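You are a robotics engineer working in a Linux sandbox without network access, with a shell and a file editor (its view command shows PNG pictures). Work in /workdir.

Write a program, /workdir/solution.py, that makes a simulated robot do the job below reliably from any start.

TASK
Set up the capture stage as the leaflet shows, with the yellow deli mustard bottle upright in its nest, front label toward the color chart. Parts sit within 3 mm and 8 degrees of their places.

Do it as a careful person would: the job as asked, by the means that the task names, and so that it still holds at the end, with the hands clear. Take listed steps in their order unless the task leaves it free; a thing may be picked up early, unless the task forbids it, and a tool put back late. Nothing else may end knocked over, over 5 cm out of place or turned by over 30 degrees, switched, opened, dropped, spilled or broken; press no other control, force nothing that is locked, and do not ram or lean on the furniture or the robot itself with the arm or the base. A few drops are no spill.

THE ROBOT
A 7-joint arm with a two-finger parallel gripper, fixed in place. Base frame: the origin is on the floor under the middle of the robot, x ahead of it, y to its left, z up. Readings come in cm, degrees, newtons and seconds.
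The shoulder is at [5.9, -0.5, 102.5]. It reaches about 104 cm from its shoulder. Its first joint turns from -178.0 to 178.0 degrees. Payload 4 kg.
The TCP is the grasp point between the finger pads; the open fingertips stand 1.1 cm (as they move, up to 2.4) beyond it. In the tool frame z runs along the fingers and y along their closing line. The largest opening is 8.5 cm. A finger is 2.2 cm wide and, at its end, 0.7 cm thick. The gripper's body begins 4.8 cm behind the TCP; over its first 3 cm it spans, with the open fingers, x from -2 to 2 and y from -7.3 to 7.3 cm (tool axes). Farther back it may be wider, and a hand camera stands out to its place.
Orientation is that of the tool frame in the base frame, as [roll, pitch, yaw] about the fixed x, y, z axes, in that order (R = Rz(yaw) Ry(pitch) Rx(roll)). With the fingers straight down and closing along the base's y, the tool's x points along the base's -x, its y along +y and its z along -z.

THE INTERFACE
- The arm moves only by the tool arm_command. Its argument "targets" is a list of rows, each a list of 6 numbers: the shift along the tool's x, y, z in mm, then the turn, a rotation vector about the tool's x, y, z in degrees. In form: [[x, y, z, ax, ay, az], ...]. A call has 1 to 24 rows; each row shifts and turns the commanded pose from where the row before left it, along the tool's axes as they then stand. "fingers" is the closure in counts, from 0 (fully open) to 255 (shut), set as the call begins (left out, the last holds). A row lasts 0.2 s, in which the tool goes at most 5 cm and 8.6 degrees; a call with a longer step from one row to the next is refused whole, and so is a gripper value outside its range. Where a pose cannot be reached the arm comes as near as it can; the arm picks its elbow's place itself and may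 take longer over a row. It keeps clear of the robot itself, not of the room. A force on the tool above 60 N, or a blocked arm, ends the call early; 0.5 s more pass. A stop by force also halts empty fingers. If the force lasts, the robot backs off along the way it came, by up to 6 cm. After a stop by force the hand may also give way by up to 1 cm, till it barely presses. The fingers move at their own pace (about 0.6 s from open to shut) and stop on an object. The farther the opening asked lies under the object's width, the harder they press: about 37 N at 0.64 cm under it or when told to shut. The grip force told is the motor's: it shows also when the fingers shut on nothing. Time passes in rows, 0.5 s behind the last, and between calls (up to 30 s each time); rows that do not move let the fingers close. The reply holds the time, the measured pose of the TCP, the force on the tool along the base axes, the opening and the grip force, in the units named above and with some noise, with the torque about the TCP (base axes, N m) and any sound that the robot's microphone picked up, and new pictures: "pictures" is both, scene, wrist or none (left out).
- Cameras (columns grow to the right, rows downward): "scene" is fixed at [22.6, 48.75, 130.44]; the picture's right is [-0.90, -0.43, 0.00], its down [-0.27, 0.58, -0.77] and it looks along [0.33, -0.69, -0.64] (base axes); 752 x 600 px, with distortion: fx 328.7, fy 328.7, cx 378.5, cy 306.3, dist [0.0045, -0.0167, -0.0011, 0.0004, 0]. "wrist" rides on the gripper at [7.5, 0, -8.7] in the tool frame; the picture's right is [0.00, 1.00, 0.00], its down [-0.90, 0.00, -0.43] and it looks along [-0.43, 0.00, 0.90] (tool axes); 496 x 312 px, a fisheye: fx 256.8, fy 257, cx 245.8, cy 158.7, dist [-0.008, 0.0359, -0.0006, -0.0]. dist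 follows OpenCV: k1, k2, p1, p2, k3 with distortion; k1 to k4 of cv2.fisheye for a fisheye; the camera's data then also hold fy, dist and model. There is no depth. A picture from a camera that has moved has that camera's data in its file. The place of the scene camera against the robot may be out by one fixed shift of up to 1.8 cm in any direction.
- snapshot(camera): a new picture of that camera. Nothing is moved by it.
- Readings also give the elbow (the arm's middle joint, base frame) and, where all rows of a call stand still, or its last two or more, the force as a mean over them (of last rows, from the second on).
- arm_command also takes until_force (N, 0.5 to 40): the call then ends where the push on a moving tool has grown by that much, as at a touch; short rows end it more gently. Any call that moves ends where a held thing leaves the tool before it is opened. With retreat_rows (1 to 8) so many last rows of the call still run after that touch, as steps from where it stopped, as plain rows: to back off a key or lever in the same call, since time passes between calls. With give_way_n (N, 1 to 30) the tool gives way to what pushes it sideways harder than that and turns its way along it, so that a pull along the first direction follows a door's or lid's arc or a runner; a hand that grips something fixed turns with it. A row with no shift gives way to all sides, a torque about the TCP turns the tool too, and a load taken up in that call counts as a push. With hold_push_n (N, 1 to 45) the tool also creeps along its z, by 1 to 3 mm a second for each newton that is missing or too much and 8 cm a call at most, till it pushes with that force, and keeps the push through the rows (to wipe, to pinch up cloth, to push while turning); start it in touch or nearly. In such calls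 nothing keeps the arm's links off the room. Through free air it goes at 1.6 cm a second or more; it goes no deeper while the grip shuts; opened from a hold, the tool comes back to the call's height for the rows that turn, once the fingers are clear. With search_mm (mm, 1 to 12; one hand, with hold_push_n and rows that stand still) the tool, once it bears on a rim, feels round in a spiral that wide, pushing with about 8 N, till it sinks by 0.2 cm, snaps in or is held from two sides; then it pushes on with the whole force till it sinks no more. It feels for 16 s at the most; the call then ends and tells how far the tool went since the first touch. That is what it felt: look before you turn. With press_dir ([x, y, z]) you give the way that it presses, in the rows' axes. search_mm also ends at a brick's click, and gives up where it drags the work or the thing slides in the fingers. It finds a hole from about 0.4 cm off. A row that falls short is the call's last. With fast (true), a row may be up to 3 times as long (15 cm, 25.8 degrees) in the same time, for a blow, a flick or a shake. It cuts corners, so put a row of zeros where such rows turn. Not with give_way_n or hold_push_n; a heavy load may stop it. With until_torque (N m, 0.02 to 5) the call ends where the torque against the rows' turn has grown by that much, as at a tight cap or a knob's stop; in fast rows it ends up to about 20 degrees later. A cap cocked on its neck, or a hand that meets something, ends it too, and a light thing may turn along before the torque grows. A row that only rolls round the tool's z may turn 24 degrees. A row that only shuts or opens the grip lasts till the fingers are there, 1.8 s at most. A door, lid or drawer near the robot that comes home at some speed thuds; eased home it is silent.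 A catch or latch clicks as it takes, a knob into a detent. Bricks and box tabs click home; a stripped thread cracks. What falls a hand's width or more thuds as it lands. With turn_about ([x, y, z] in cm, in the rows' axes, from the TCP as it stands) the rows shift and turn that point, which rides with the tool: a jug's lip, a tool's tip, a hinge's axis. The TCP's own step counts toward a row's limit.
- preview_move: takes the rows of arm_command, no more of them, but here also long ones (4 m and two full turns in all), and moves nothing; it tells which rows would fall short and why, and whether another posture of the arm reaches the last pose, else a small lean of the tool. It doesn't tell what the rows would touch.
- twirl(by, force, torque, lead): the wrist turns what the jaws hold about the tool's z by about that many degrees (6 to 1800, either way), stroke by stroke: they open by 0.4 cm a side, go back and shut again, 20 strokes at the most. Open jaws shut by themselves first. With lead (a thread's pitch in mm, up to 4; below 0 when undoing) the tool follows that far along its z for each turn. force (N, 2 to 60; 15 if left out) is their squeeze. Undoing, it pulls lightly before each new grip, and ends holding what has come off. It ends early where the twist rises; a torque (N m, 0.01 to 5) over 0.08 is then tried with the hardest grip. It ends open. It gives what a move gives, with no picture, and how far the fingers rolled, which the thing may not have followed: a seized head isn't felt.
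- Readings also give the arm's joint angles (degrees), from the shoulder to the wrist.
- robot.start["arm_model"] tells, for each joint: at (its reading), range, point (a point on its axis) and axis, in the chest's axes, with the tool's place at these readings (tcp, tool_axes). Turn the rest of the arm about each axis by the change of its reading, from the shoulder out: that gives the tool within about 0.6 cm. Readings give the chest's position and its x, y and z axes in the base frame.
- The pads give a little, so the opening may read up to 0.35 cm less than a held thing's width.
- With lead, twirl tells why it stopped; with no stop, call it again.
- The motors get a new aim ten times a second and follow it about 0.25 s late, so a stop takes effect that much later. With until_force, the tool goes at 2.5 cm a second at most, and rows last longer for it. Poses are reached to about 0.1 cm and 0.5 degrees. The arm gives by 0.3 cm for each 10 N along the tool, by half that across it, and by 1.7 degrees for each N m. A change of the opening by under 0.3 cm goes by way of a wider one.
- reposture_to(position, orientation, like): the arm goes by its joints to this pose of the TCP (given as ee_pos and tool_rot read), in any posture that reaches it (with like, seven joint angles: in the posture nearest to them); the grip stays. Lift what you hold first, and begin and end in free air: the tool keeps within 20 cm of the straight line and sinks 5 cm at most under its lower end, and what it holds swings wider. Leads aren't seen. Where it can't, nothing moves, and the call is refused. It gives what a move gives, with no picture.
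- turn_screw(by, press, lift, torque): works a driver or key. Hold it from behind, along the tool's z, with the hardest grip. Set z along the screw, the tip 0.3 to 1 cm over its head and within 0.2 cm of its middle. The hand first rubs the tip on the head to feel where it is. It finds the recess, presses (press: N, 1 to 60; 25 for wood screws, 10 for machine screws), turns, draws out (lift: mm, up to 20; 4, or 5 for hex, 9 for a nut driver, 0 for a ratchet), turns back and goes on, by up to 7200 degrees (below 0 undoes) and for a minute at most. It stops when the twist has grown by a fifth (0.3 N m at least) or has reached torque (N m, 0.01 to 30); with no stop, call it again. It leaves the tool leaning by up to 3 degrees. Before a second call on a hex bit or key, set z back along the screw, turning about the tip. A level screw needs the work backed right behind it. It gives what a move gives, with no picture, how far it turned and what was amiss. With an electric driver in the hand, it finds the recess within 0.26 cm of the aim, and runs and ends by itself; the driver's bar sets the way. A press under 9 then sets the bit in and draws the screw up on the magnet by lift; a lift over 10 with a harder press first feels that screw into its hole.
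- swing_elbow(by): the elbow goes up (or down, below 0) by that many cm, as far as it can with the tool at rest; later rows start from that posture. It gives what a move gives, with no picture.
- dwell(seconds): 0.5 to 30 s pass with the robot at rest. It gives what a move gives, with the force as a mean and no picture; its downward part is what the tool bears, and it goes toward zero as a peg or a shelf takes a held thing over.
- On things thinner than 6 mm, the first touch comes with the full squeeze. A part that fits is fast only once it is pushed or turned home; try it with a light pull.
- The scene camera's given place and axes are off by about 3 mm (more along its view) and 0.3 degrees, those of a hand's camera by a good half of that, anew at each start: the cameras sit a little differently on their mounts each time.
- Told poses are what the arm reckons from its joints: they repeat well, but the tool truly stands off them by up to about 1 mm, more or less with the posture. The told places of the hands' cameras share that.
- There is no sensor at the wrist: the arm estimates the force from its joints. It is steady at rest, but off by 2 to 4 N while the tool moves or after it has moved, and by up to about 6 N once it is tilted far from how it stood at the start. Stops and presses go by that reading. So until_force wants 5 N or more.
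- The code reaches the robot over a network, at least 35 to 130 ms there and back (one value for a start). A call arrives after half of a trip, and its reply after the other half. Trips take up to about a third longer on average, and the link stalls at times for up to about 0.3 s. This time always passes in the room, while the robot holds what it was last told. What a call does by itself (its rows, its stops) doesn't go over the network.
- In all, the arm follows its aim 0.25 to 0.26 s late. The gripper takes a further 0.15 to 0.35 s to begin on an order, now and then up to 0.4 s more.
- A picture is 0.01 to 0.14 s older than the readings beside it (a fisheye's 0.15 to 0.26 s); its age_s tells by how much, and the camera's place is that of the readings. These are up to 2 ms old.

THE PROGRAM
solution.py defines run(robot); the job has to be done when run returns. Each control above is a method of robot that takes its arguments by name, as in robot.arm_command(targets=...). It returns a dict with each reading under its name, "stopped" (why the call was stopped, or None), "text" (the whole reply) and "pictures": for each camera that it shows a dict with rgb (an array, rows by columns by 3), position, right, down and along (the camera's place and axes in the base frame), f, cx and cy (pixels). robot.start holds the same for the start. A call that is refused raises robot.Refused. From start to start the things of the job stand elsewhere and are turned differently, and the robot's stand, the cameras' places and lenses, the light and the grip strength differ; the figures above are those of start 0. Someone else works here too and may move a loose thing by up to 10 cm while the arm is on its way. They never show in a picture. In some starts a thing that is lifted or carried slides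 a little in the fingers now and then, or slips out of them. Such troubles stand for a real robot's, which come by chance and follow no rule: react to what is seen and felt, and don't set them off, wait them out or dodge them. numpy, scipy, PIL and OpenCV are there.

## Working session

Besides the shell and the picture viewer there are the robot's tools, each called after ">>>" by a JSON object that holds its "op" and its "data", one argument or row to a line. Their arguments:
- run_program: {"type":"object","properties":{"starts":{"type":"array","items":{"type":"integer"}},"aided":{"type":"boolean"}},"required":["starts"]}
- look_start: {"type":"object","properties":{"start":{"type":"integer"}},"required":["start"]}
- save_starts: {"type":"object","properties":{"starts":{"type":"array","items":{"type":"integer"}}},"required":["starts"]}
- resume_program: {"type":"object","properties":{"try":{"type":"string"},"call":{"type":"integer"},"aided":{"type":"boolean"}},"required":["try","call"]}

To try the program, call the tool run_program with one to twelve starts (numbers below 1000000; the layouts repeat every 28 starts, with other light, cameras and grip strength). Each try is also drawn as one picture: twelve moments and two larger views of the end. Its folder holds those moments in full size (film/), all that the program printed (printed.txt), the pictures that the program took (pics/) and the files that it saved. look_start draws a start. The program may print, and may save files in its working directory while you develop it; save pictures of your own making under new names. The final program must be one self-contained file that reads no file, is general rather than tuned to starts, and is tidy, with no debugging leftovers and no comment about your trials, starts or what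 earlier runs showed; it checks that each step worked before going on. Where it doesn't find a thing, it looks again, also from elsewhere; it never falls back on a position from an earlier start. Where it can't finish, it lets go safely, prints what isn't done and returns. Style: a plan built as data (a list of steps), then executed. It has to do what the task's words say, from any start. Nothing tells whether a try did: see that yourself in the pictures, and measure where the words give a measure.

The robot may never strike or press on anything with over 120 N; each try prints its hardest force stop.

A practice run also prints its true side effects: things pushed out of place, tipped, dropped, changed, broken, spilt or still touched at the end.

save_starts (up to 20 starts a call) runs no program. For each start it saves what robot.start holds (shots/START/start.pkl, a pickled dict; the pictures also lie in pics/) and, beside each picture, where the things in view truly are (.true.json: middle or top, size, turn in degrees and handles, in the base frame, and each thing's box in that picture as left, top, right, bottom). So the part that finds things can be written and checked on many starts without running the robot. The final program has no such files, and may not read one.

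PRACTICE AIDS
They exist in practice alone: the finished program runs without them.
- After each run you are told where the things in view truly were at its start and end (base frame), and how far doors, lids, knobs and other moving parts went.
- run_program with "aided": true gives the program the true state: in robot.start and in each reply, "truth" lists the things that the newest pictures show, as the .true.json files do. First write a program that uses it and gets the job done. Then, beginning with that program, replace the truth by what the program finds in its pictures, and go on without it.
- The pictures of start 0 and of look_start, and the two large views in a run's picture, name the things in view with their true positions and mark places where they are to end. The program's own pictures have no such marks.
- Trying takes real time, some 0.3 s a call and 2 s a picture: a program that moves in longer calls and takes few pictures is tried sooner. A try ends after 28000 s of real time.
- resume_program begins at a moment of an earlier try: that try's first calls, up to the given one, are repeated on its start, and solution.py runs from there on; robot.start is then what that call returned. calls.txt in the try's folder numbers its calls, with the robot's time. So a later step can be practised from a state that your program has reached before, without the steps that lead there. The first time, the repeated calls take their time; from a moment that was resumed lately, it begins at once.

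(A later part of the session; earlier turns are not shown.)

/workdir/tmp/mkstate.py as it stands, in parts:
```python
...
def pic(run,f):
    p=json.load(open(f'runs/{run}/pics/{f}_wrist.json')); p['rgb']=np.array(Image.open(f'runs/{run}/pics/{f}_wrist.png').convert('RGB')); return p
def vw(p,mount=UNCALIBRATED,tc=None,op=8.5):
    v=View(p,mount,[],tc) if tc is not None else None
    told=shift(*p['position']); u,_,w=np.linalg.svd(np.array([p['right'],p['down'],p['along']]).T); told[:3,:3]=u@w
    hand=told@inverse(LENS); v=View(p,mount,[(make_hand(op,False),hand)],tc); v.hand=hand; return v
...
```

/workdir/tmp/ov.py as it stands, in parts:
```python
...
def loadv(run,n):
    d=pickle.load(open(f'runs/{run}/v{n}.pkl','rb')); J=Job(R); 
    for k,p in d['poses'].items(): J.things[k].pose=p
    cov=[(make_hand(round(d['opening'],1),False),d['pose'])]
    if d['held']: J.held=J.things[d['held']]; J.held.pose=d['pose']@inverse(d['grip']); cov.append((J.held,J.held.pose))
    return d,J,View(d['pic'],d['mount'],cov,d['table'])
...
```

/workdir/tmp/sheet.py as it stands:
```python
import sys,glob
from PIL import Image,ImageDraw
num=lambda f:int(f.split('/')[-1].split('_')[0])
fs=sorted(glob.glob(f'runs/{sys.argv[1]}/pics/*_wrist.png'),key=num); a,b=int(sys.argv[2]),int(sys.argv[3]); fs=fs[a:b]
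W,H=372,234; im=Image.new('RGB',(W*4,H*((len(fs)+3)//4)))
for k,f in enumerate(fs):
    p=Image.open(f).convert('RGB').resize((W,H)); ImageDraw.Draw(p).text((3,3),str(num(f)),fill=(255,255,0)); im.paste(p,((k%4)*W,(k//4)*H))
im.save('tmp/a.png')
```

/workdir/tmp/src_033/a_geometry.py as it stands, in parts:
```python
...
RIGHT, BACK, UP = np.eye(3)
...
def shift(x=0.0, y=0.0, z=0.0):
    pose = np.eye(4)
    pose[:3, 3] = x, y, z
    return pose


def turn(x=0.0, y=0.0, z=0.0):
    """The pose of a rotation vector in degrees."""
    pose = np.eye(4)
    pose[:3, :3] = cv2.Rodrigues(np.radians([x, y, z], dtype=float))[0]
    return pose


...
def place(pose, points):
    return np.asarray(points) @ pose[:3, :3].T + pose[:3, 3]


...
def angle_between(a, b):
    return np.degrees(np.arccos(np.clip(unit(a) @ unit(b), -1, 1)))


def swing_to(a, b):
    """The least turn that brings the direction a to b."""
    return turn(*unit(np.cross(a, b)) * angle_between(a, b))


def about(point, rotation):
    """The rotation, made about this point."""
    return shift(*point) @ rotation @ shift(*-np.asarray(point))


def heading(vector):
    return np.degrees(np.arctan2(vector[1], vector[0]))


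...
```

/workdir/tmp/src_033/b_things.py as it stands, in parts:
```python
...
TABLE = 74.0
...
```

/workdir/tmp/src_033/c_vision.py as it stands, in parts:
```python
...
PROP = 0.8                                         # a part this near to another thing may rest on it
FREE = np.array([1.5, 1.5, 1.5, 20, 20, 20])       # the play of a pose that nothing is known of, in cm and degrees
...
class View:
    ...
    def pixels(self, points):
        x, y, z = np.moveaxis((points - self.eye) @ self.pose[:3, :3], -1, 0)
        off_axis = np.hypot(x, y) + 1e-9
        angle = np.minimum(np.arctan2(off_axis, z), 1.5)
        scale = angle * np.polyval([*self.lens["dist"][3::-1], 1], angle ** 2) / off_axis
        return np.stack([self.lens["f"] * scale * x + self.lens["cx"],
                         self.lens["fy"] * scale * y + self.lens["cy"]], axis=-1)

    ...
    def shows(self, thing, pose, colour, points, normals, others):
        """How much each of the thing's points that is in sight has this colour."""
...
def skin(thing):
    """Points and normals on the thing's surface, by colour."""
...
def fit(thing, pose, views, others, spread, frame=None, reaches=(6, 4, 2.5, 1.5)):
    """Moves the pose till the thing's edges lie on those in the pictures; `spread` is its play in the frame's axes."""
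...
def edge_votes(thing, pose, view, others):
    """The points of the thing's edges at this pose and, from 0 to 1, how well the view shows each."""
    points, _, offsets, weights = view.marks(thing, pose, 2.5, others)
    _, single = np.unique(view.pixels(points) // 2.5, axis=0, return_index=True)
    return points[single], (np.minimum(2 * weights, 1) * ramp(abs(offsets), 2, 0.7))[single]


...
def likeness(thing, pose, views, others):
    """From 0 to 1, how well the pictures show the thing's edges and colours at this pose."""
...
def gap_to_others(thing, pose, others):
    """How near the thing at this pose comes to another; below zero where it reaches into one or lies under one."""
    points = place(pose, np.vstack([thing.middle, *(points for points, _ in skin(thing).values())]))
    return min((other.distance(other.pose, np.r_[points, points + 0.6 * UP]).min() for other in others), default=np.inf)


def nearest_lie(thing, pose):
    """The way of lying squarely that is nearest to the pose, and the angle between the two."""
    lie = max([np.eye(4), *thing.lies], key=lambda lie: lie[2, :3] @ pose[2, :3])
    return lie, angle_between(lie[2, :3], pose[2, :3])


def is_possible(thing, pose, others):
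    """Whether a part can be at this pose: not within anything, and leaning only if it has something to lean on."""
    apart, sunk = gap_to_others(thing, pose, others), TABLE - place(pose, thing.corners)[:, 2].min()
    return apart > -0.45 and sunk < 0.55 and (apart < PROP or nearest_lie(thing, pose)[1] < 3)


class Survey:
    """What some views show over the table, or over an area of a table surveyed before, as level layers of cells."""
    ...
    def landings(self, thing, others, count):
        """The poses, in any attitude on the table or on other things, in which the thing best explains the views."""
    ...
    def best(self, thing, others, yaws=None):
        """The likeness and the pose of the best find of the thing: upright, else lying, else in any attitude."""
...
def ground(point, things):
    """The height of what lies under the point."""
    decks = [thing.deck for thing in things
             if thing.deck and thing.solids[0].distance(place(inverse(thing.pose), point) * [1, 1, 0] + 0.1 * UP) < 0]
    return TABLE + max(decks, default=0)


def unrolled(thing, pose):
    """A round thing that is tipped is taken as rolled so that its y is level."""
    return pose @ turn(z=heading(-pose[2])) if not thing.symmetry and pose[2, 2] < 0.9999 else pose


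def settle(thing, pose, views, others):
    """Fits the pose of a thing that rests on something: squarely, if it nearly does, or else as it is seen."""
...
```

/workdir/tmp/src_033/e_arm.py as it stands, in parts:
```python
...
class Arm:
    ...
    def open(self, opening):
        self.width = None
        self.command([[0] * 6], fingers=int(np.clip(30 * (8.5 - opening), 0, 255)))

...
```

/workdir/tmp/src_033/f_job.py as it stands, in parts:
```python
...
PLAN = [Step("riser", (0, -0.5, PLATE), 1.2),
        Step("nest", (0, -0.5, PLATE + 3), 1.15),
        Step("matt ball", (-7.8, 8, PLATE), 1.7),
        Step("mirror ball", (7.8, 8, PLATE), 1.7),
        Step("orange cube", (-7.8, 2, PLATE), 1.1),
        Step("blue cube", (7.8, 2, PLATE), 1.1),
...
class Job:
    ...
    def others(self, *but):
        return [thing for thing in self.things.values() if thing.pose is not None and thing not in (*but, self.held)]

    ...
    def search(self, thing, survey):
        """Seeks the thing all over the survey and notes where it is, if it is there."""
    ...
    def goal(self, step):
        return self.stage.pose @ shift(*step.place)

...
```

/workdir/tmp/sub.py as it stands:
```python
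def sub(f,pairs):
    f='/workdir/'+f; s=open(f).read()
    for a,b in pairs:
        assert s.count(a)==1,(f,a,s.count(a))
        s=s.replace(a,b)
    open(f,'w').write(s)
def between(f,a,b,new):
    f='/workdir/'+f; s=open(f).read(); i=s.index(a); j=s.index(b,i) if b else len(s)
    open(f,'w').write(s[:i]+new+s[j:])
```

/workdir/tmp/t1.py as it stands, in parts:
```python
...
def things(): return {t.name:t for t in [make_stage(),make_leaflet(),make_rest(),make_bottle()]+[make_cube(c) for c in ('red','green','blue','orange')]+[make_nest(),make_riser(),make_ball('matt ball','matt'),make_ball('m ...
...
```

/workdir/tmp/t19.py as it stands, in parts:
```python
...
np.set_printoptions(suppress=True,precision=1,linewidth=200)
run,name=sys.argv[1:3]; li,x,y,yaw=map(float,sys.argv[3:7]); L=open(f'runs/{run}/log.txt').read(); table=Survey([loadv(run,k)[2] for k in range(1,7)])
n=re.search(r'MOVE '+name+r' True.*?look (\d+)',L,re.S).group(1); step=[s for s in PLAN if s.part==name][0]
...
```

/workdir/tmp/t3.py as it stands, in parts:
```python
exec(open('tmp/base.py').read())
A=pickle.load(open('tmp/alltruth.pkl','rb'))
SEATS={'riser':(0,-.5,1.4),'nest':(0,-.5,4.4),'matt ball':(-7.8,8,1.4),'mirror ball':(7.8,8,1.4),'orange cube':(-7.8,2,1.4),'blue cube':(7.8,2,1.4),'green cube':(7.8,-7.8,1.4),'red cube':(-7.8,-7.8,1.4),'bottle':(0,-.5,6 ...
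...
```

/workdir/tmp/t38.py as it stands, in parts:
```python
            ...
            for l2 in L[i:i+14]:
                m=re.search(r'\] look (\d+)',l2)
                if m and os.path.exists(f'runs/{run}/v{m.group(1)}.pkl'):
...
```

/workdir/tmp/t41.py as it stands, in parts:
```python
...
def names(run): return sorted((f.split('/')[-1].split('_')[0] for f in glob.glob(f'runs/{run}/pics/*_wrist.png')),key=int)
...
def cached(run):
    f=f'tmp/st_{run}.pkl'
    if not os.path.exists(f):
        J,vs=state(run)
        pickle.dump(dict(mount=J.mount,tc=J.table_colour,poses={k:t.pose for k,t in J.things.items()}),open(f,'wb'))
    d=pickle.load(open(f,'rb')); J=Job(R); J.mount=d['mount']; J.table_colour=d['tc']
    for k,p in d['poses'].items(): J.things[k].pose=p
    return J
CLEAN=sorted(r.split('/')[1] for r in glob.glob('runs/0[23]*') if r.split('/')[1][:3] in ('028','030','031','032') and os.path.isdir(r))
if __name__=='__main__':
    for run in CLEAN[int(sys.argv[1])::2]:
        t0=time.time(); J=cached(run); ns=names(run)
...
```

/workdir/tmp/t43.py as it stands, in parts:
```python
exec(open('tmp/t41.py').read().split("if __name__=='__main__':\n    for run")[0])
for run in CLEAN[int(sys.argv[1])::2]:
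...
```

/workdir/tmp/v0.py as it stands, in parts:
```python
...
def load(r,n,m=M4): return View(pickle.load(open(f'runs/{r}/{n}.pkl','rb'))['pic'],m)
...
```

View /workdir/tmp/a.png

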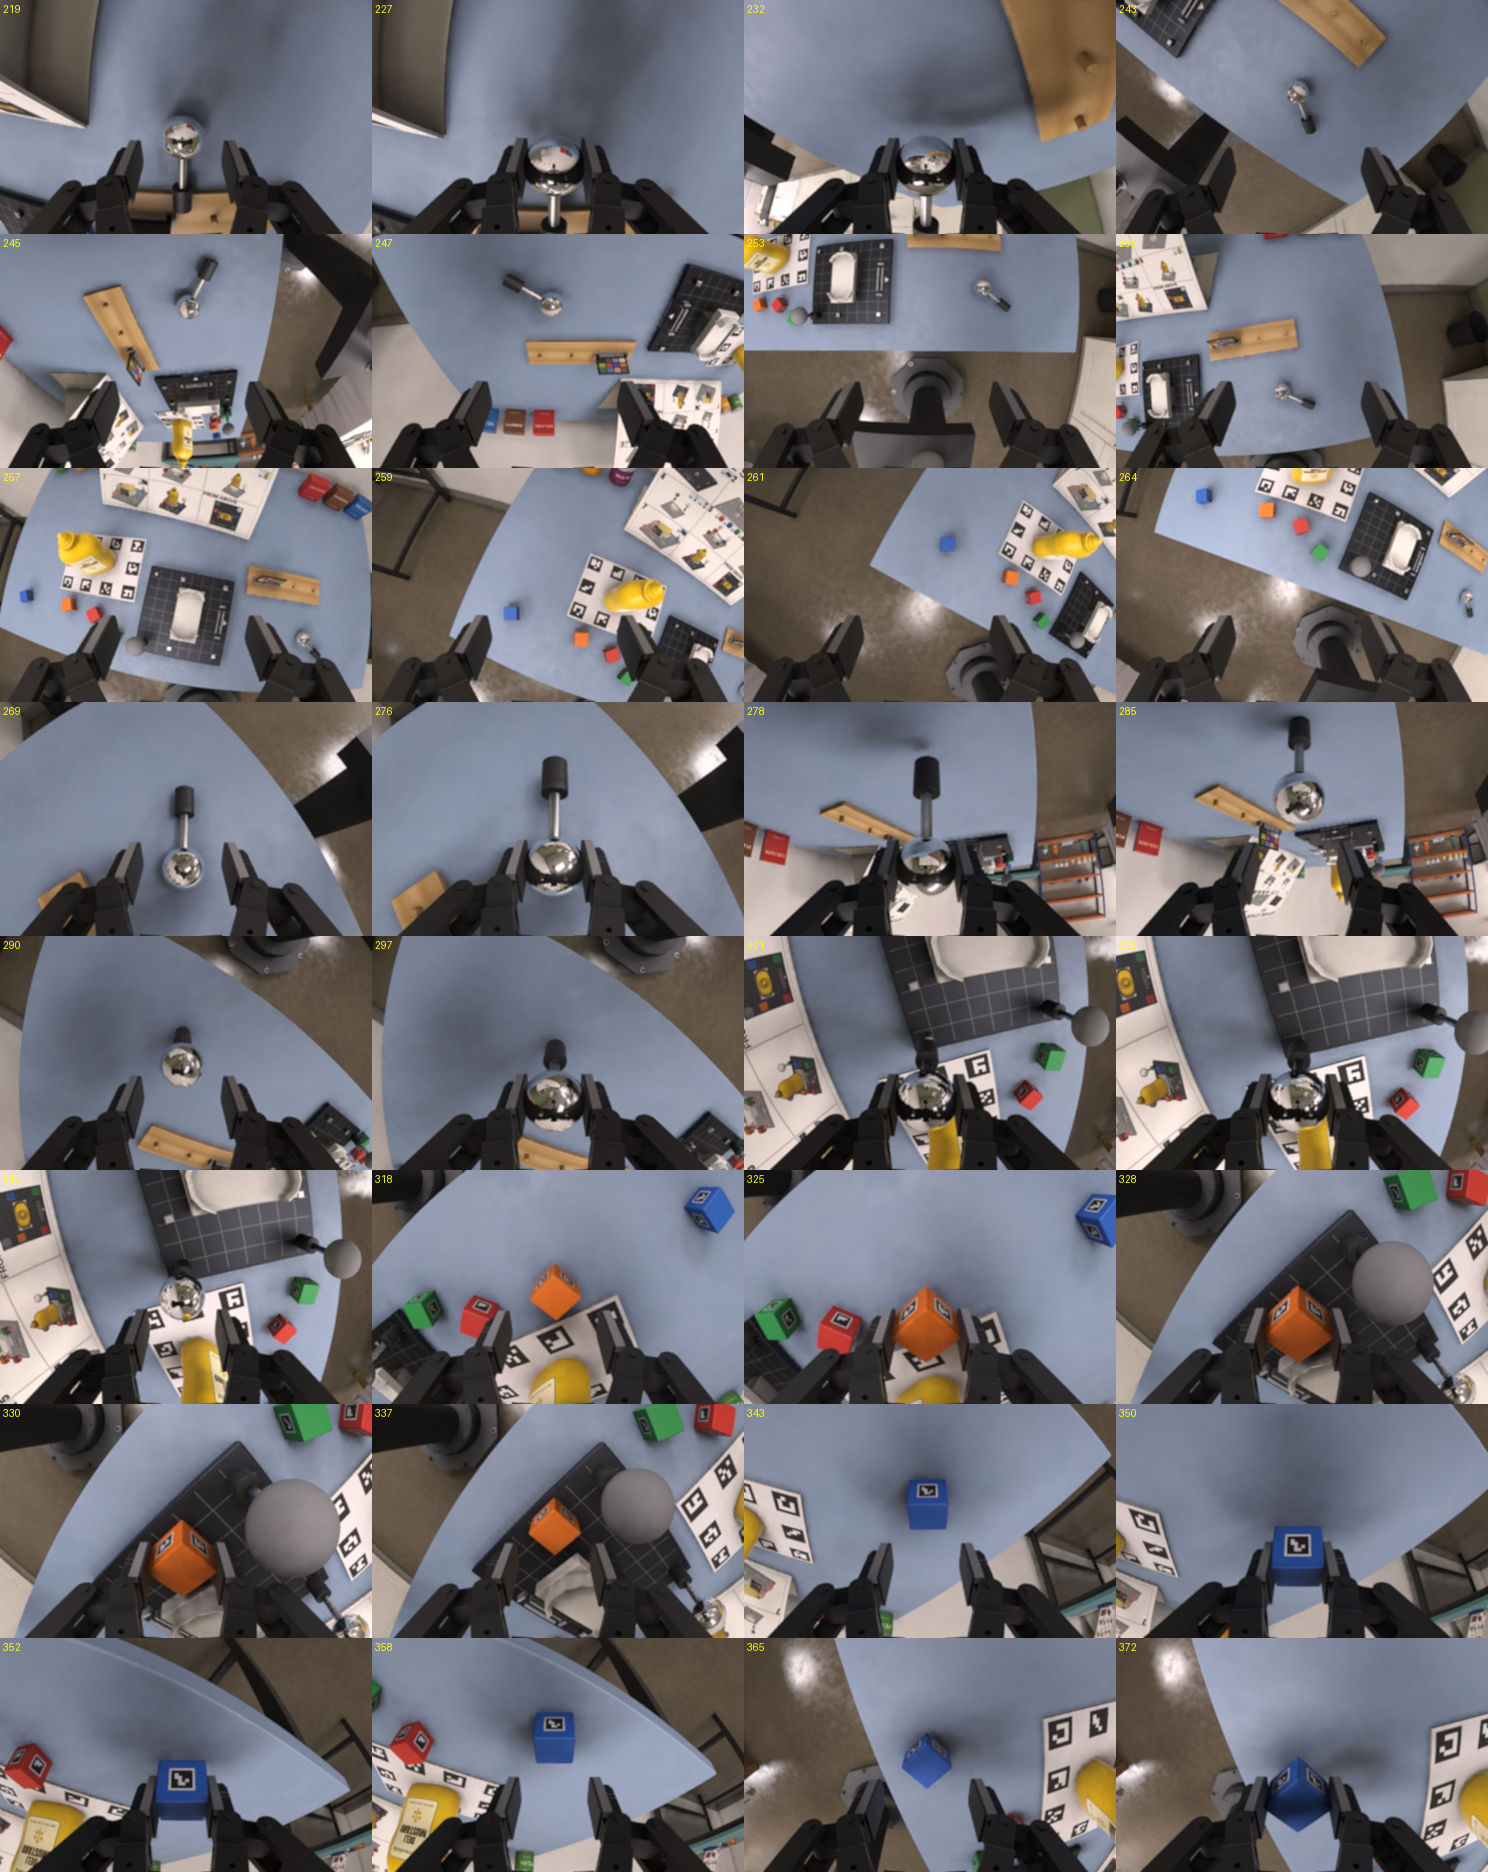

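```bash
cd /workdir && python3 tmp/sheet.py 034_start148 92 116
```

```text
(no output)
```

View /workdir/tmp/a.png

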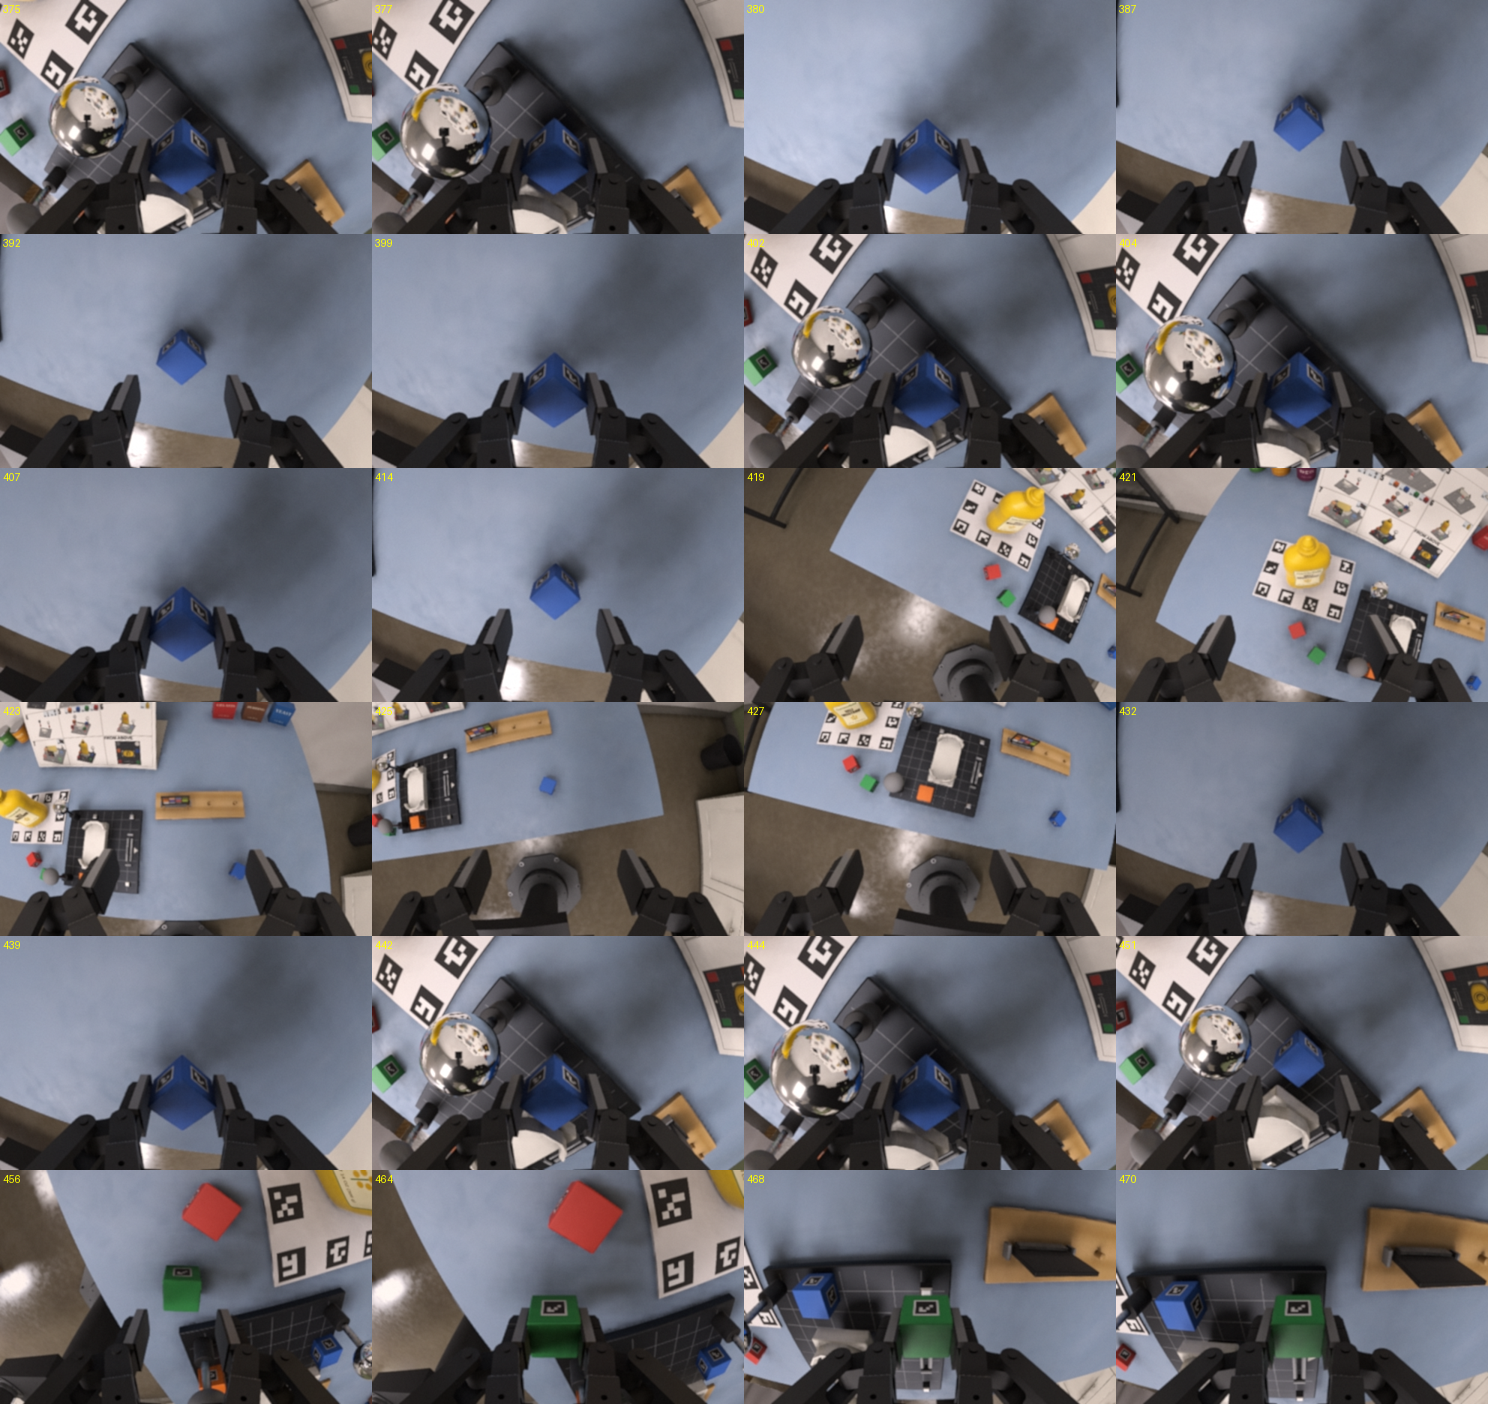

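```bash
cd /workdir
cat > tmp/t44.py <<'E'
exec(open('tmp/t41.py').read().split("if __name__=='__main__':\n    for run")[0])
run='034_start148'; J=cached(run); ns=names(run); print(ns[:22]); print({k:t.pose is not None for k,t in J.things.items()})
ball=J.things['mirror ball']
V=lambda fs:[vw(pic(run,f),J.mount,J.table_colour) for f in fs.split(',')]
table=Survey([vw(pic(run,f)) for f in ns[1:7]])
for k in ('riser','nest','matt ball'):
    s=[s for s in PLAN if s.part==k][0]; J.things[k].pose=J.goal(s)
ball.pose=None
close=V('208,211,214'); like,true=Survey(close,table,((58,90),(-20,12))).best(ball,J.others(ball)); print('close',like,place(true,ball.middle),angle_between(true[:3,2],UP))
for fs in ['140,142,144,147,149','153,155,157,159,162,164','168,170,172,174,176','182,184,186,189,191,193','197,199,201,203,205']:
    vs=V(fs); oth=J.others(ball); like,p=Survey(vs,table).best(ball,oth)
    q=settle(ball,true,vs,oth)
    votes=np.concatenate([edge_votes(ball,q,v,oth)[1] for v in vs])
    shown={c:round(float(np.concatenate([v.shows(ball,q,c,*s,oth) for v in vs]).mean()),2) for c,s in skin(ball).items()}
    print(fs,'best %.2f'%like,p is not None and place(p,ball.middle),'| true: like %.2f edges %.2f'%(likeness(ball,q,vs,oth),votes.mean()),shown,is_possible(ball,q,oth),flush=True)
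E
python3 -W ignore tmp/t44.py; grep -n "def make_ball" -A22 src/b_things.py
```

```text
['000', '005', '009', '011', '014', '016', '019', '023', '026', '028', '031', '033', '036', '039', '043', '049', '057', '062', '065', '074', '081', '089']
{'stage': True, 'leaflet': True, 'marker board': True, 'parts rest': True, 'bottle': True, 'chart': True, 'red cube': True, 'green cube': True, 'blue cube': True, 'orange cube': True, 'nest': True, 'riser': True, 'matt ball': True, 'mirror ball': False}
close 0.3218940431884201 [73.73 -4.38 75.53] 83.3000000253594
140,142,144,147,149 best 0.45 [68.82 -1.08 76.43] | true: like 0.49 edges 0.62 {'busy': 0.67, 'black': 0.82} True
153,155,157,159,162,164 best 0.47 [74.09 -4.   75.53] | true: like 0.47 edges 0.58 {'busy': 0.71, 'black': 0.82} True
168,170,172,174,176 best 0.42 [68.86 -1.24 76.43] | true: like 0.44 edges 0.55 {'busy': 0.66, 'black': 0.77} True
182,184,186,189,191,193 best 0.47 [74.08 -4.04 75.53] | true: like 0.50 edges 0.61 {'busy': 0.7, 'black': 0.84} True
197,199,201,203,205 best 0.52 [73.84 -4.01 75.53] | true: like 0.52 edges 0.64 {'busy': 0.7, 'black': 0.83} True
123:def make_ball(name, colour):
124-    solids = [ball(1.9, 7.95, colour=colour), lathe([(0.97, 0), (0.97, 2.9)], colour="black", smooth=True),
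125-              lathe([(0.37, 2.9), (0.37, 6.1)], smooth=True)]
126-    holds = [Hold(3.8, 7.95, 1.85, 0, ANY_WAY),
127-             *(lying_hold(3.8, 7.95, bite, (0, 180), cost=cost + abs(skew) / 15, frame=about(7.95 * UP, turn(x=skew)))
128-               for bite, cost in ((1.2, 5), (0.4, 9)) for skew in (0, -20, 20, -40, 40)),
129-             *(lying_hold(width, height, 0.7, (0, 180), cost=cost)
130-               for width, height, cost in ((1.94, 1.9, 7), (1.94, 0.8, 8), (0.74, 4.45, 9)))]
131-    return Thing(name, solids, 0, holds=holds, tips=((0, 83.3, 0),), sway=30)
132-
133-
134-def make_cube(colour):
135-    holds = [Hold(3.0, 1.6, 1.0, 0.35, QUARTERS, (0, -0.6, 0.6, -1.2, 1.2)),
136-             Hold(3.0, 2.2, 0.6, 1.2, QUARTERS, (0, -0.6, 0.6, -1.2, 1.2), cost=1.5),
137-             Hold(4.2, 1.7, 1.0, 0.5, (45, 135, 225, 315), (0, -0.3, 0.3), cost=2)]
138-    for frame in about(1.5 * UP, turn(x=90)), about(1.5 * UP, turn(y=90)):
139-        holds += [lying_hold(3.0, 1.5, 0.6, QUARTERS, sides=(0, -0.8, 0.8), cost=4, frame=frame),
140-                  lying_hold(4.2, 1.5, 0.6, (45, 135, 225, 315), cost=6, frame=frame)]
141-    socket = ring(0.55, 0.55, 0, 8, 12)
142-    prints = [(f"smooth {colour}", socket + 3 * UP, UP), (f"patterned {colour}", socket, -UP)]
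143-    for side in map(lambda angle: turn(z=angle), QUARTERS):
144-        prints.append((f"not {colour}", place(side, patch((1.5, 1.5), (-0.5, 0.5), (1.1, 2.1), 3)), side[:3, 0]))
145-    return Thing(f"{colour} cube", [square(1.475, (0.025, 2.975), colour=colour)], 4, prints, holds=holds,
```

```bash
cd /workdir && cat > tmp/t45.py <<'E'
exec(open('tmp/t41.py').read().split("if __name__=='__main__':\n    for run")[0])
import re
rng=np.random.default_rng(0)
def stats(stage,pose,view,others):
    p=fit(stage,pose,[view],others,np.array([0.2,0.2,0.02,0,0,1]),reaches=(6,4,2.5,1.5))
    v=edge_votes(stage,p,view,others)[1]
    wrong=np.mean([edge_votes(stage,p@shift(*d),view,others)[1].mean() for d in ((.5,.5),(-.5,-.5),(.5,-.5),(-.5,.5))])
    return p,v.mean(),wrong,len(v)
def test(J,view,tag):
    st=J.stage; oth=J.others(st); p,v,w,n=stats(st,st.pose,view,oth); bad=[]
    for _ in range(8):
        d=rng.normal(0,1.2,2); q,v2,w2,_=stats(st,p@shift(*d)@turn(z=rng.normal(0,3)),view,oth)
        if np.linalg.norm(q[:3,3]-p[:3,3])>0.3: bad.append((v2,w2))
    bad=np.array(bad).reshape(-1,2)
    return v,w,n,bad
if sys.argv[1]=='0':
    run='034_start148'; J=cached(run); J.things['mirror ball'].pose=None
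    for s in PLAN[:5]: J.things[s.part].pose=J.goal(s)
    cube=J.things['blue cube']; J.held=cube; g=J.goal(PLAN[5])
    for f in '375,377,402,404,442,444'.split(','):
        v=vw(pic(run,f),J.mount,J.table_colour,4.1); cp=shift(0,0,v.hand[2,3]-g[2,3]-2.3)@g; v.covers.append((cube,cp))
        a,w,n,bad=test(J,v,f); print(run,f,'true %.2f beside %.2f n %d'%(a,w,n),'| false',bad[:,0].round(2),'lead',(bad[:,0]-bad[:,1]).round(2),flush=True)
runs=[r.split('/')[1] for r in sorted(glob.glob('runs/02[34]_*'))]
for run in runs[int(sys.argv[1])::2]:
    L=open(f'runs/{run}/log.txt').read().split('\n'); ns=[]; last=None
    for l in L:
        m=re.search(r'\] look (\d+)',l)
        if m: last=m.group(1)
        if '  stage ' in l: ns.append(last)
    out=[];bads=[]
    for n in ns[1:20:2]:
        d,J,v=loadv(run,n); a,w,k,bad=test(J,v,n); out.append((a,w)); bads.append(bad)
    out=np.array(out); b=np.vstack(bads)
    print(run,'true min %.2f lead min %.2f | false max'%(out[:,0].min(),(out[:,0]-out[:,1]).min()),np.sort(b[:,0])[-3:],'median %.2f lead max'%np.median(b[:,0]),np.sort(b[:,0]-b[:,1])[-3:],flush=True)
E
(OMP_NUM_THREADS=1 python3 -W ignore tmp/t45.py 0 > tmp/o0.txt 2>&1 & OMP_NUM_THREADS=1 python3 -W ignore tmp/t45.py 1 > tmp/o1.txt 2>&1; wait); sort tmp/o0.txt tmp/o1.txt
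```

```text
023_start47 true min 0.66 lead min 0.39 | false max [0.71 0.72 0.74] median 0.30 lead max [0.57 0.57 0.59]
023_start56 true min 0.65 lead min 0.34 | false max [0.61 0.64 0.66] median 0.34 lead max [0.35 0.38 0.4 ]
023_start57 true min 0.66 lead min 0.30 | false max [0.65 0.7  0.83] median 0.34 lead max [0.36 0.39 0.68]
023_start58 true min 0.69 lead min 0.36 | false max [0.63 0.66 0.69] median 0.32 lead max [0.41 0.43 0.44]
023_start59 true min 0.62 lead min 0.33 | false max [0.66 0.67 0.72] median 0.34 lead max [0.47 0.47 0.54]
023_start60 true min 0.68 lead min 0.33 | false max [0.6  0.61 0.63] median 0.31 lead max [0.38 0.4  0.46]
023_start61 true min 0.68 lead min 0.33 | false max [0.58 0.64 0.72] median 0.33 lead max [0.4  0.41 0.46]
023_start62 true min 0.70 lead min 0.26 | false max [0.74 0.75 0.78] median 0.40 lead max [0.39 0.39 0.42]
024_start64 true min 0.73 lead min 0.35 | false max [0.58 0.6  0.63] median 0.32 lead max [0.29 0.36 0.37]
024_start66 true min 0.72 lead min 0.41 | false max [0.58 0.59 0.74] median 0.36 lead max [0.41 0.42 0.42]
024_start76 true min 0.84 lead min 0.51 | false max [0.65 0.71 0.82] median 0.34 lead max [0.46 0.53 0.72]
024_start77 true min 0.73 lead min 0.37 | false max [0.57 0.63 0.74] median 0.31 lead max [0.29 0.36 0.43]
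024_start78 true min 0.65 lead min 0.28 | false max [0.65 0.67 0.69] median 0.30 lead max [0.41 0.44 0.46]
024_start79 true min 0.70 lead min 0.37 | false max [0.54 0.55 0.62] median 0.28 lead max [0.37 0.38 0.42]
024_start82 true min 0.66 lead min 0.28 | false max [0.74 0.74 0.75] median 0.32 lead max [0.46 0.53 0.54]
024_start83 true min 0.67 lead min 0.34 | false max [0.55 0.6  0.61] median 0.30 lead max [0.32 0.35 0.42]
034_start148 375 true 0.55 beside 0.34 n 335 | false [0.4  0.19 0.31 0.37 0.3  0.34 0.18] lead [ 0.   -0.    0.03  0.08 -0.02  0.14 -0.02]
034_start148 377 true 0.50 beside 0.32 n 231 | false [0.33 0.34 0.38 0.5  0.29 0.12 0.14 0.19] lead [ 0.1   0.11  0.15  0.28  0.05 -0.    0.01  0.02]
034_start148 402 true 0.60 beside 0.34 n 361 | false [0.22 0.39 0.34 0.28 0.24 0.58 0.2  0.6 ] lead [ 0.03  0.14  0.01  0.08 -0.    0.29  0.06  0.3 ]
034_start148 404 true 0.49 beside 0.33 n 233 | false [0.22 0.38 0.24 0.35 0.22 0.15 0.21 0.21] lead [-0.    0.09 -0.01  0.08  0.   -0.06  0.02 -0.04]
034_start148 442 true 0.56 beside 0.36 n 345 | false [0.34 0.32 0.3  0.27 0.43 0.34 0.33] lead [ 0.04 -0.03  0.03 -0.02  0.15  0.1   0.08]
034_start148 444 true 0.52 beside 0.31 n 240 | false [0.3  0.38 0.38 0.3  0.24 0.21 0.25 0.35] lead [0.1  0.16 0.23 0.07 0.03 0.07 0.02 0.09]
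```

```bash
cd /workdir && cat > tmp/t46.py <<'E'
exec(open('tmp/t44.py').read().split("close=V")[0].replace("print(ns[:22]); print({k:t.pose is not None for k,t in J.things.items()})",""))
T=pickle.load(open('tmp/alltruth.pkl','rb'))[8]; print([t for t in (T.values() if isinstance(T,dict) else T) if 'mirror' in t['name']])
oth=J.others(ball); close=V('208,211,214')
def rep(tag,q,vs):
    votes=np.concatenate([edge_votes(ball,q,v,oth)[1] for v in vs])
    shown={c:round(float(np.concatenate([v.shows(ball,q,c,*s,oth) for v in vs]).mean()),2) for c,s in skin(ball).items()}
    print(tag,place(q,ball.middle),'head %.0f tilt %.1f'%(heading(q[:3,2]),angle_between(q[:3,2],UP)),'like %.2f edges %.2f'%(likeness(ball,q,vs,oth),votes.mean()),shown,'gap %.2f'%gap_to_others(ball,q,oth),is_possible(ball,q,oth),flush=True)
S=Survey(close,table,((58,90),(-20,12))); like,flat=S.best(ball,oth); rep('best',flat,close)
free=flat
for k in range(3):
    free=unrolled(ball,fit(ball,free,close,oth,FREE/2,reaches=(8,6,4,3,2))); rep('free',free,close)
q=settle(ball,free,close,oth); rep('settled',q,close)
for r in S.landings(ball,oth,10): rep('  landing',r,close)
for fs in ['140,142,144,147,149','153,155,157,159,162,164','168,170,172,174,176','197,199,201,203,205']:
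    vs=V(fs); rep('far',settle(ball,q,vs,oth),vs)
tiles=[]
for v in close+V('144,157,205'):
    c=v.pixels(place(q,ball.middle)); Z=5; W=H=48; M=np.float32([[Z,0,-Z*(c[0]-W)],[0,Z,-Z*(c[1]-H)]])
    a=cv2.warpAffine(v.lens['rgb'],M,(2*W*Z,2*H*Z),flags=cv2.INTER_CUBIC)
    for p,w in zip(*edge_votes(ball,q,v,oth)): cv2.circle(a,tuple(int(x) for x in M@[*v.pixels(p),1]),2,(0,255,0) if w>.5 else (255,0,0),-1)
    tiles.append(a)
Image.fromarray(np.vstack([np.hstack(tiles[:3]),np.hstack(tiles[3:])])).save('tmp/a.png')
E
python3 -W ignore tmp/t46.py
```

```text
[{'name': 'mirror reference ball', 'centre': [73.7, -4.2, 75.9], 'size': [3.8, 3.8, 9.8], 'yaw': 91.0, 'tilt': 90, 'foot_top_z': [73.8, 78.0], 'box': [496, 151, 532, 186]}]
best [73.73 -4.38 75.53] head -1 tilt 83.3 like 0.32 edges 0.42 {'busy': 0.59, 'black': 0.88} gap -0.43 True
free [73.78 -4.33 75.57] head 1 tilt 91.5 like 0.55 edges 0.69 {'busy': 0.65, 'black': 0.86} gap -0.19 True
free [73.79 -4.32 75.56] head 1 tilt 91.6 like 0.54 edges 0.68 {'busy': 0.65, 'black': 0.86} gap -0.19 True
free [73.77 -4.33 75.58] head 0 tilt 91.5 like 0.54 edges 0.68 {'busy': 0.65, 'black': 0.86} gap -0.18 True
settled [73.78 -4.33 75.57] head 0 tilt 91.6 like 0.54 edges 0.68 {'busy': 0.65, 'black': 0.86} gap -0.18 True
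  landing [73.85 -4.82 75.89] head -9 tilt 89.6 like 0.30 edges 0.41 {'busy': 0.54, 'black': 0.81} gap 0.00 True
  landing [58.7  10.99 78.3 ] head -137 tilt 105.1 like 0.28 edges 0.31 {'busy': 0.83, 'black': 0.89} gap -0.14 True
  landing [61.39 11.6  79.1 ] head -88 tilt 93.2 like 0.15 edges 0.21 {'busy': 0.54, 'black': 0.86} gap -0.49 False
  landing [56.97 11.28 78.63] head -172 tilt 98.6 like 0.25 edges 0.36 {'busy': 0.5, 'black': 0.86} gap -0.05 True
  landing [60.05 11.33 78.09] head -110 tilt 105.5 like 0.31 edges 0.36 {'busy': 0.78, 'black': 0.86} gap -0.10 True
  landing [61.23 15.93 79.88] head 72 tilt 71.8 like 0.22 edges 0.26 {'busy': 0.74, 'black': 0.83} gap -0.22 True
  landing [59.49 11.07 80.09] head -108 tilt 82.7 like 0.21 edges 0.28 {'busy': 0.63, 'black': 0.74} gap -0.51 False
  landing [73.21 -3.59 75.95] head 14 tilt 88.6 like 0.17 edges 0.28 {'busy': 0.39, 'black': 0.65} gap -0.03 True
  landing [58.13 12.92 78.62] head -166 tilt 103.1 like 0.18 edges 0.31 {'busy': 0.38, 'black': 0.84} gap -0.04 True
  landing [60.66 13.9  78.3 ] head -110 tilt 100.1 like 0.21 edges 0.32 {'busy': 0.45, 'black': 0.83} gap -0.35 True
far [73.93 -4.21 75.65] head -1 tilt 91.9 like 0.63 edges 0.78 {'busy': 0.69, 'black': 0.68} gap -0.08 True
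far [74.14 -4.14 75.66] head 1 tilt 91.4 like 0.61 edges 0.74 {'busy': 0.72, 'black': 0.79} gap -0.10 True
far [73.84 -4.3  75.65] head -2 tilt 92.2 like 0.59 edges 0.75 {'busy': 0.66, 'black': 0.68} gap -0.06 True
far [74.06 -4.2  75.62] head -1 tilt 92.5 like 0.61 edges 0.74 {'busy': 0.72, 'black': 0.71} gap -0.06 True
```

View /workdir/tmp/a.png

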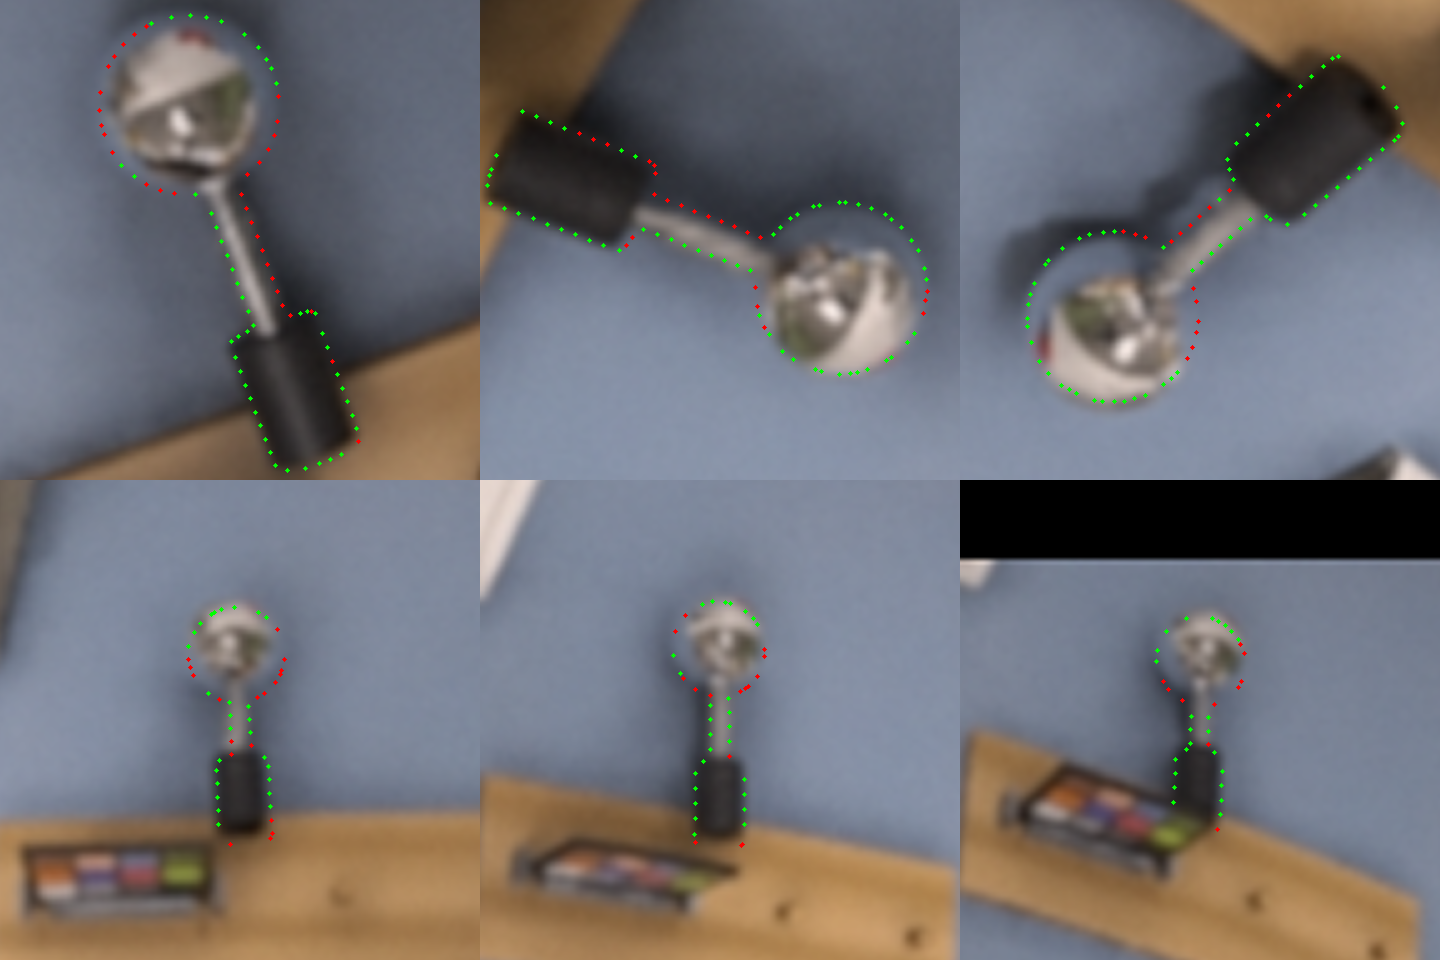

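```bash
cd /workdir && python3 - <<'E'
exec(open('tmp/sub.py').read())
between('src/c_vision.py','def settle(',None,'''def settle_propped(thing, pose, views, others):
    """Fits the pose of a thing that leans or lies on another, and keeps it above the table."""
    for play in 6, 2:
        pose = unrolled(thing, fit(thing, pose, views, others, np.array([1, 1, 0.025 * play, play, play, 10])))
        pose = shift(z=max(TABLE - place(pose, thing.corners)[:, 2].min(), 0)) @ pose
    return pose


def settle(thing, pose, views, others):
    """Fits the pose of a thing that rests on something: squarely, if it nearly does, or else as it is seen."""
    pose = unrolled(thing, pose)
    lie, lean = nearest_lie(thing, pose)
    middle, height = place(pose, thing.middle), place(lie, thing.middle)[2]
    if (lean > 3 or middle[2] - height > ground(middle, others) + 0.5) and gap_to_others(thing, pose, others) < PROP:
        return settle_propped(thing, pose, views, others)
    pose = about(middle, swing_to(pose[:3, :3] @ lie[2, :3], UP)) @ pose
    spread = np.array([1, 1, 0, 0, 0, 10 if thing.symmetry or lie[2, 2] < 0.9 else 0])
    for reaches in (16, 11, 8) if thing.radius > 20 else (7, 5), (5, 3, 2, 1.5):
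        middle = place(pose, thing.middle)
        pose = shift(z=(TABLE if thing.radius > 11 else ground(middle, others)) + height - middle[2]) @ pose
        pose = fit(thing, pose, views, others, spread, reaches=reaches)
    if lie[2, 2] < 0.9 and -0.6 < gap_to_others(thing, pose, others) < -0.2:
        return settle_propped(thing, pose, views, others)
    return pose
''')
E
python3 -W ignore tmp/t44.py | tail -6; python3 -W ignore tmp/t46.py | grep -v landing
```

```text
close 0.3127898926065462 [73.75 -4.34 75.99] 92.17799870551816
140,142,144,147,149 best 0.60 [73.74 -4.18 75.92] | true: like 0.59 edges 0.75 {'busy': 0.66, 'black': 0.64} True
153,155,157,159,162,164 best 0.59 [74.04 -4.12 75.87] | true: like 0.59 edges 0.73 {'busy': 0.69, 'black': 0.76} True
168,170,172,174,176 best 0.57 [73.65 -4.21 75.94] | true: like 0.56 edges 0.72 {'busy': 0.65, 'black': 0.63} True
182,184,186,189,191,193 best 0.62 [73.81 -4.14 75.88] | true: like 0.64 edges 0.77 {'busy': 0.73, 'black': 0.79} True
197,199,201,203,205 best 0.59 [73.76 -4.17 75.93] | true: like 0.60 edges 0.74 {'busy': 0.71, 'black': 0.68} True
[{'name': 'mirror reference ball', 'centre': [73.7, -4.2, 75.9], 'size': [3.8, 3.8, 9.8], 'yaw': 91.0, 'tilt': 90, 'foot_top_z': [73.8, 78.0], 'box': [496, 151, 532, 186]}]
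best [73.75 -4.34 75.99] head -0 tilt 92.2 like 0.31 edges 0.41 {'busy': 0.6, 'black': 0.75} gap 0.27 True
free [73.8  -4.32 75.57] head 1 tilt 91.6 like 0.54 edges 0.68 {'busy': 0.65, 'black': 0.86} gap -0.18 True
free [73.78 -4.33 75.56] head 1 tilt 91.6 like 0.54 edges 0.68 {'busy': 0.65, 'black': 0.86} gap -0.18 True
free [73.79 -4.32 75.57] head 0 tilt 91.6 like 0.54 edges 0.68 {'busy': 0.64, 'black': 0.86} gap -0.18 True
settled [73.75 -4.32 76.04] head -0 tilt 93.0 like 0.29 edges 0.38 {'busy': 0.6, 'black': 0.72} gap 0.36 True
far [73.74 -4.19 75.92] head -1 tilt 90.8 like 0.59 edges 0.75 {'busy': 0.66, 'black': 0.64} gap 0.10 True
far [74.04 -4.12 75.91] head 1 tilt 90.0 like 0.58 edges 0.72 {'busy': 0.69, 'black': 0.76} gap 0.05 True
far [73.61 -4.2  75.97] head -1 tilt 91.7 like 0.54 edges 0.70 {'busy': 0.65, 'black': 0.62} gap 0.21 True
far [73.84 -4.17 75.92] head -1 tilt 90.2 like 0.59 edges 0.74 {'busy': 0.7, 'black': 0.67} gap 0.07 True
```

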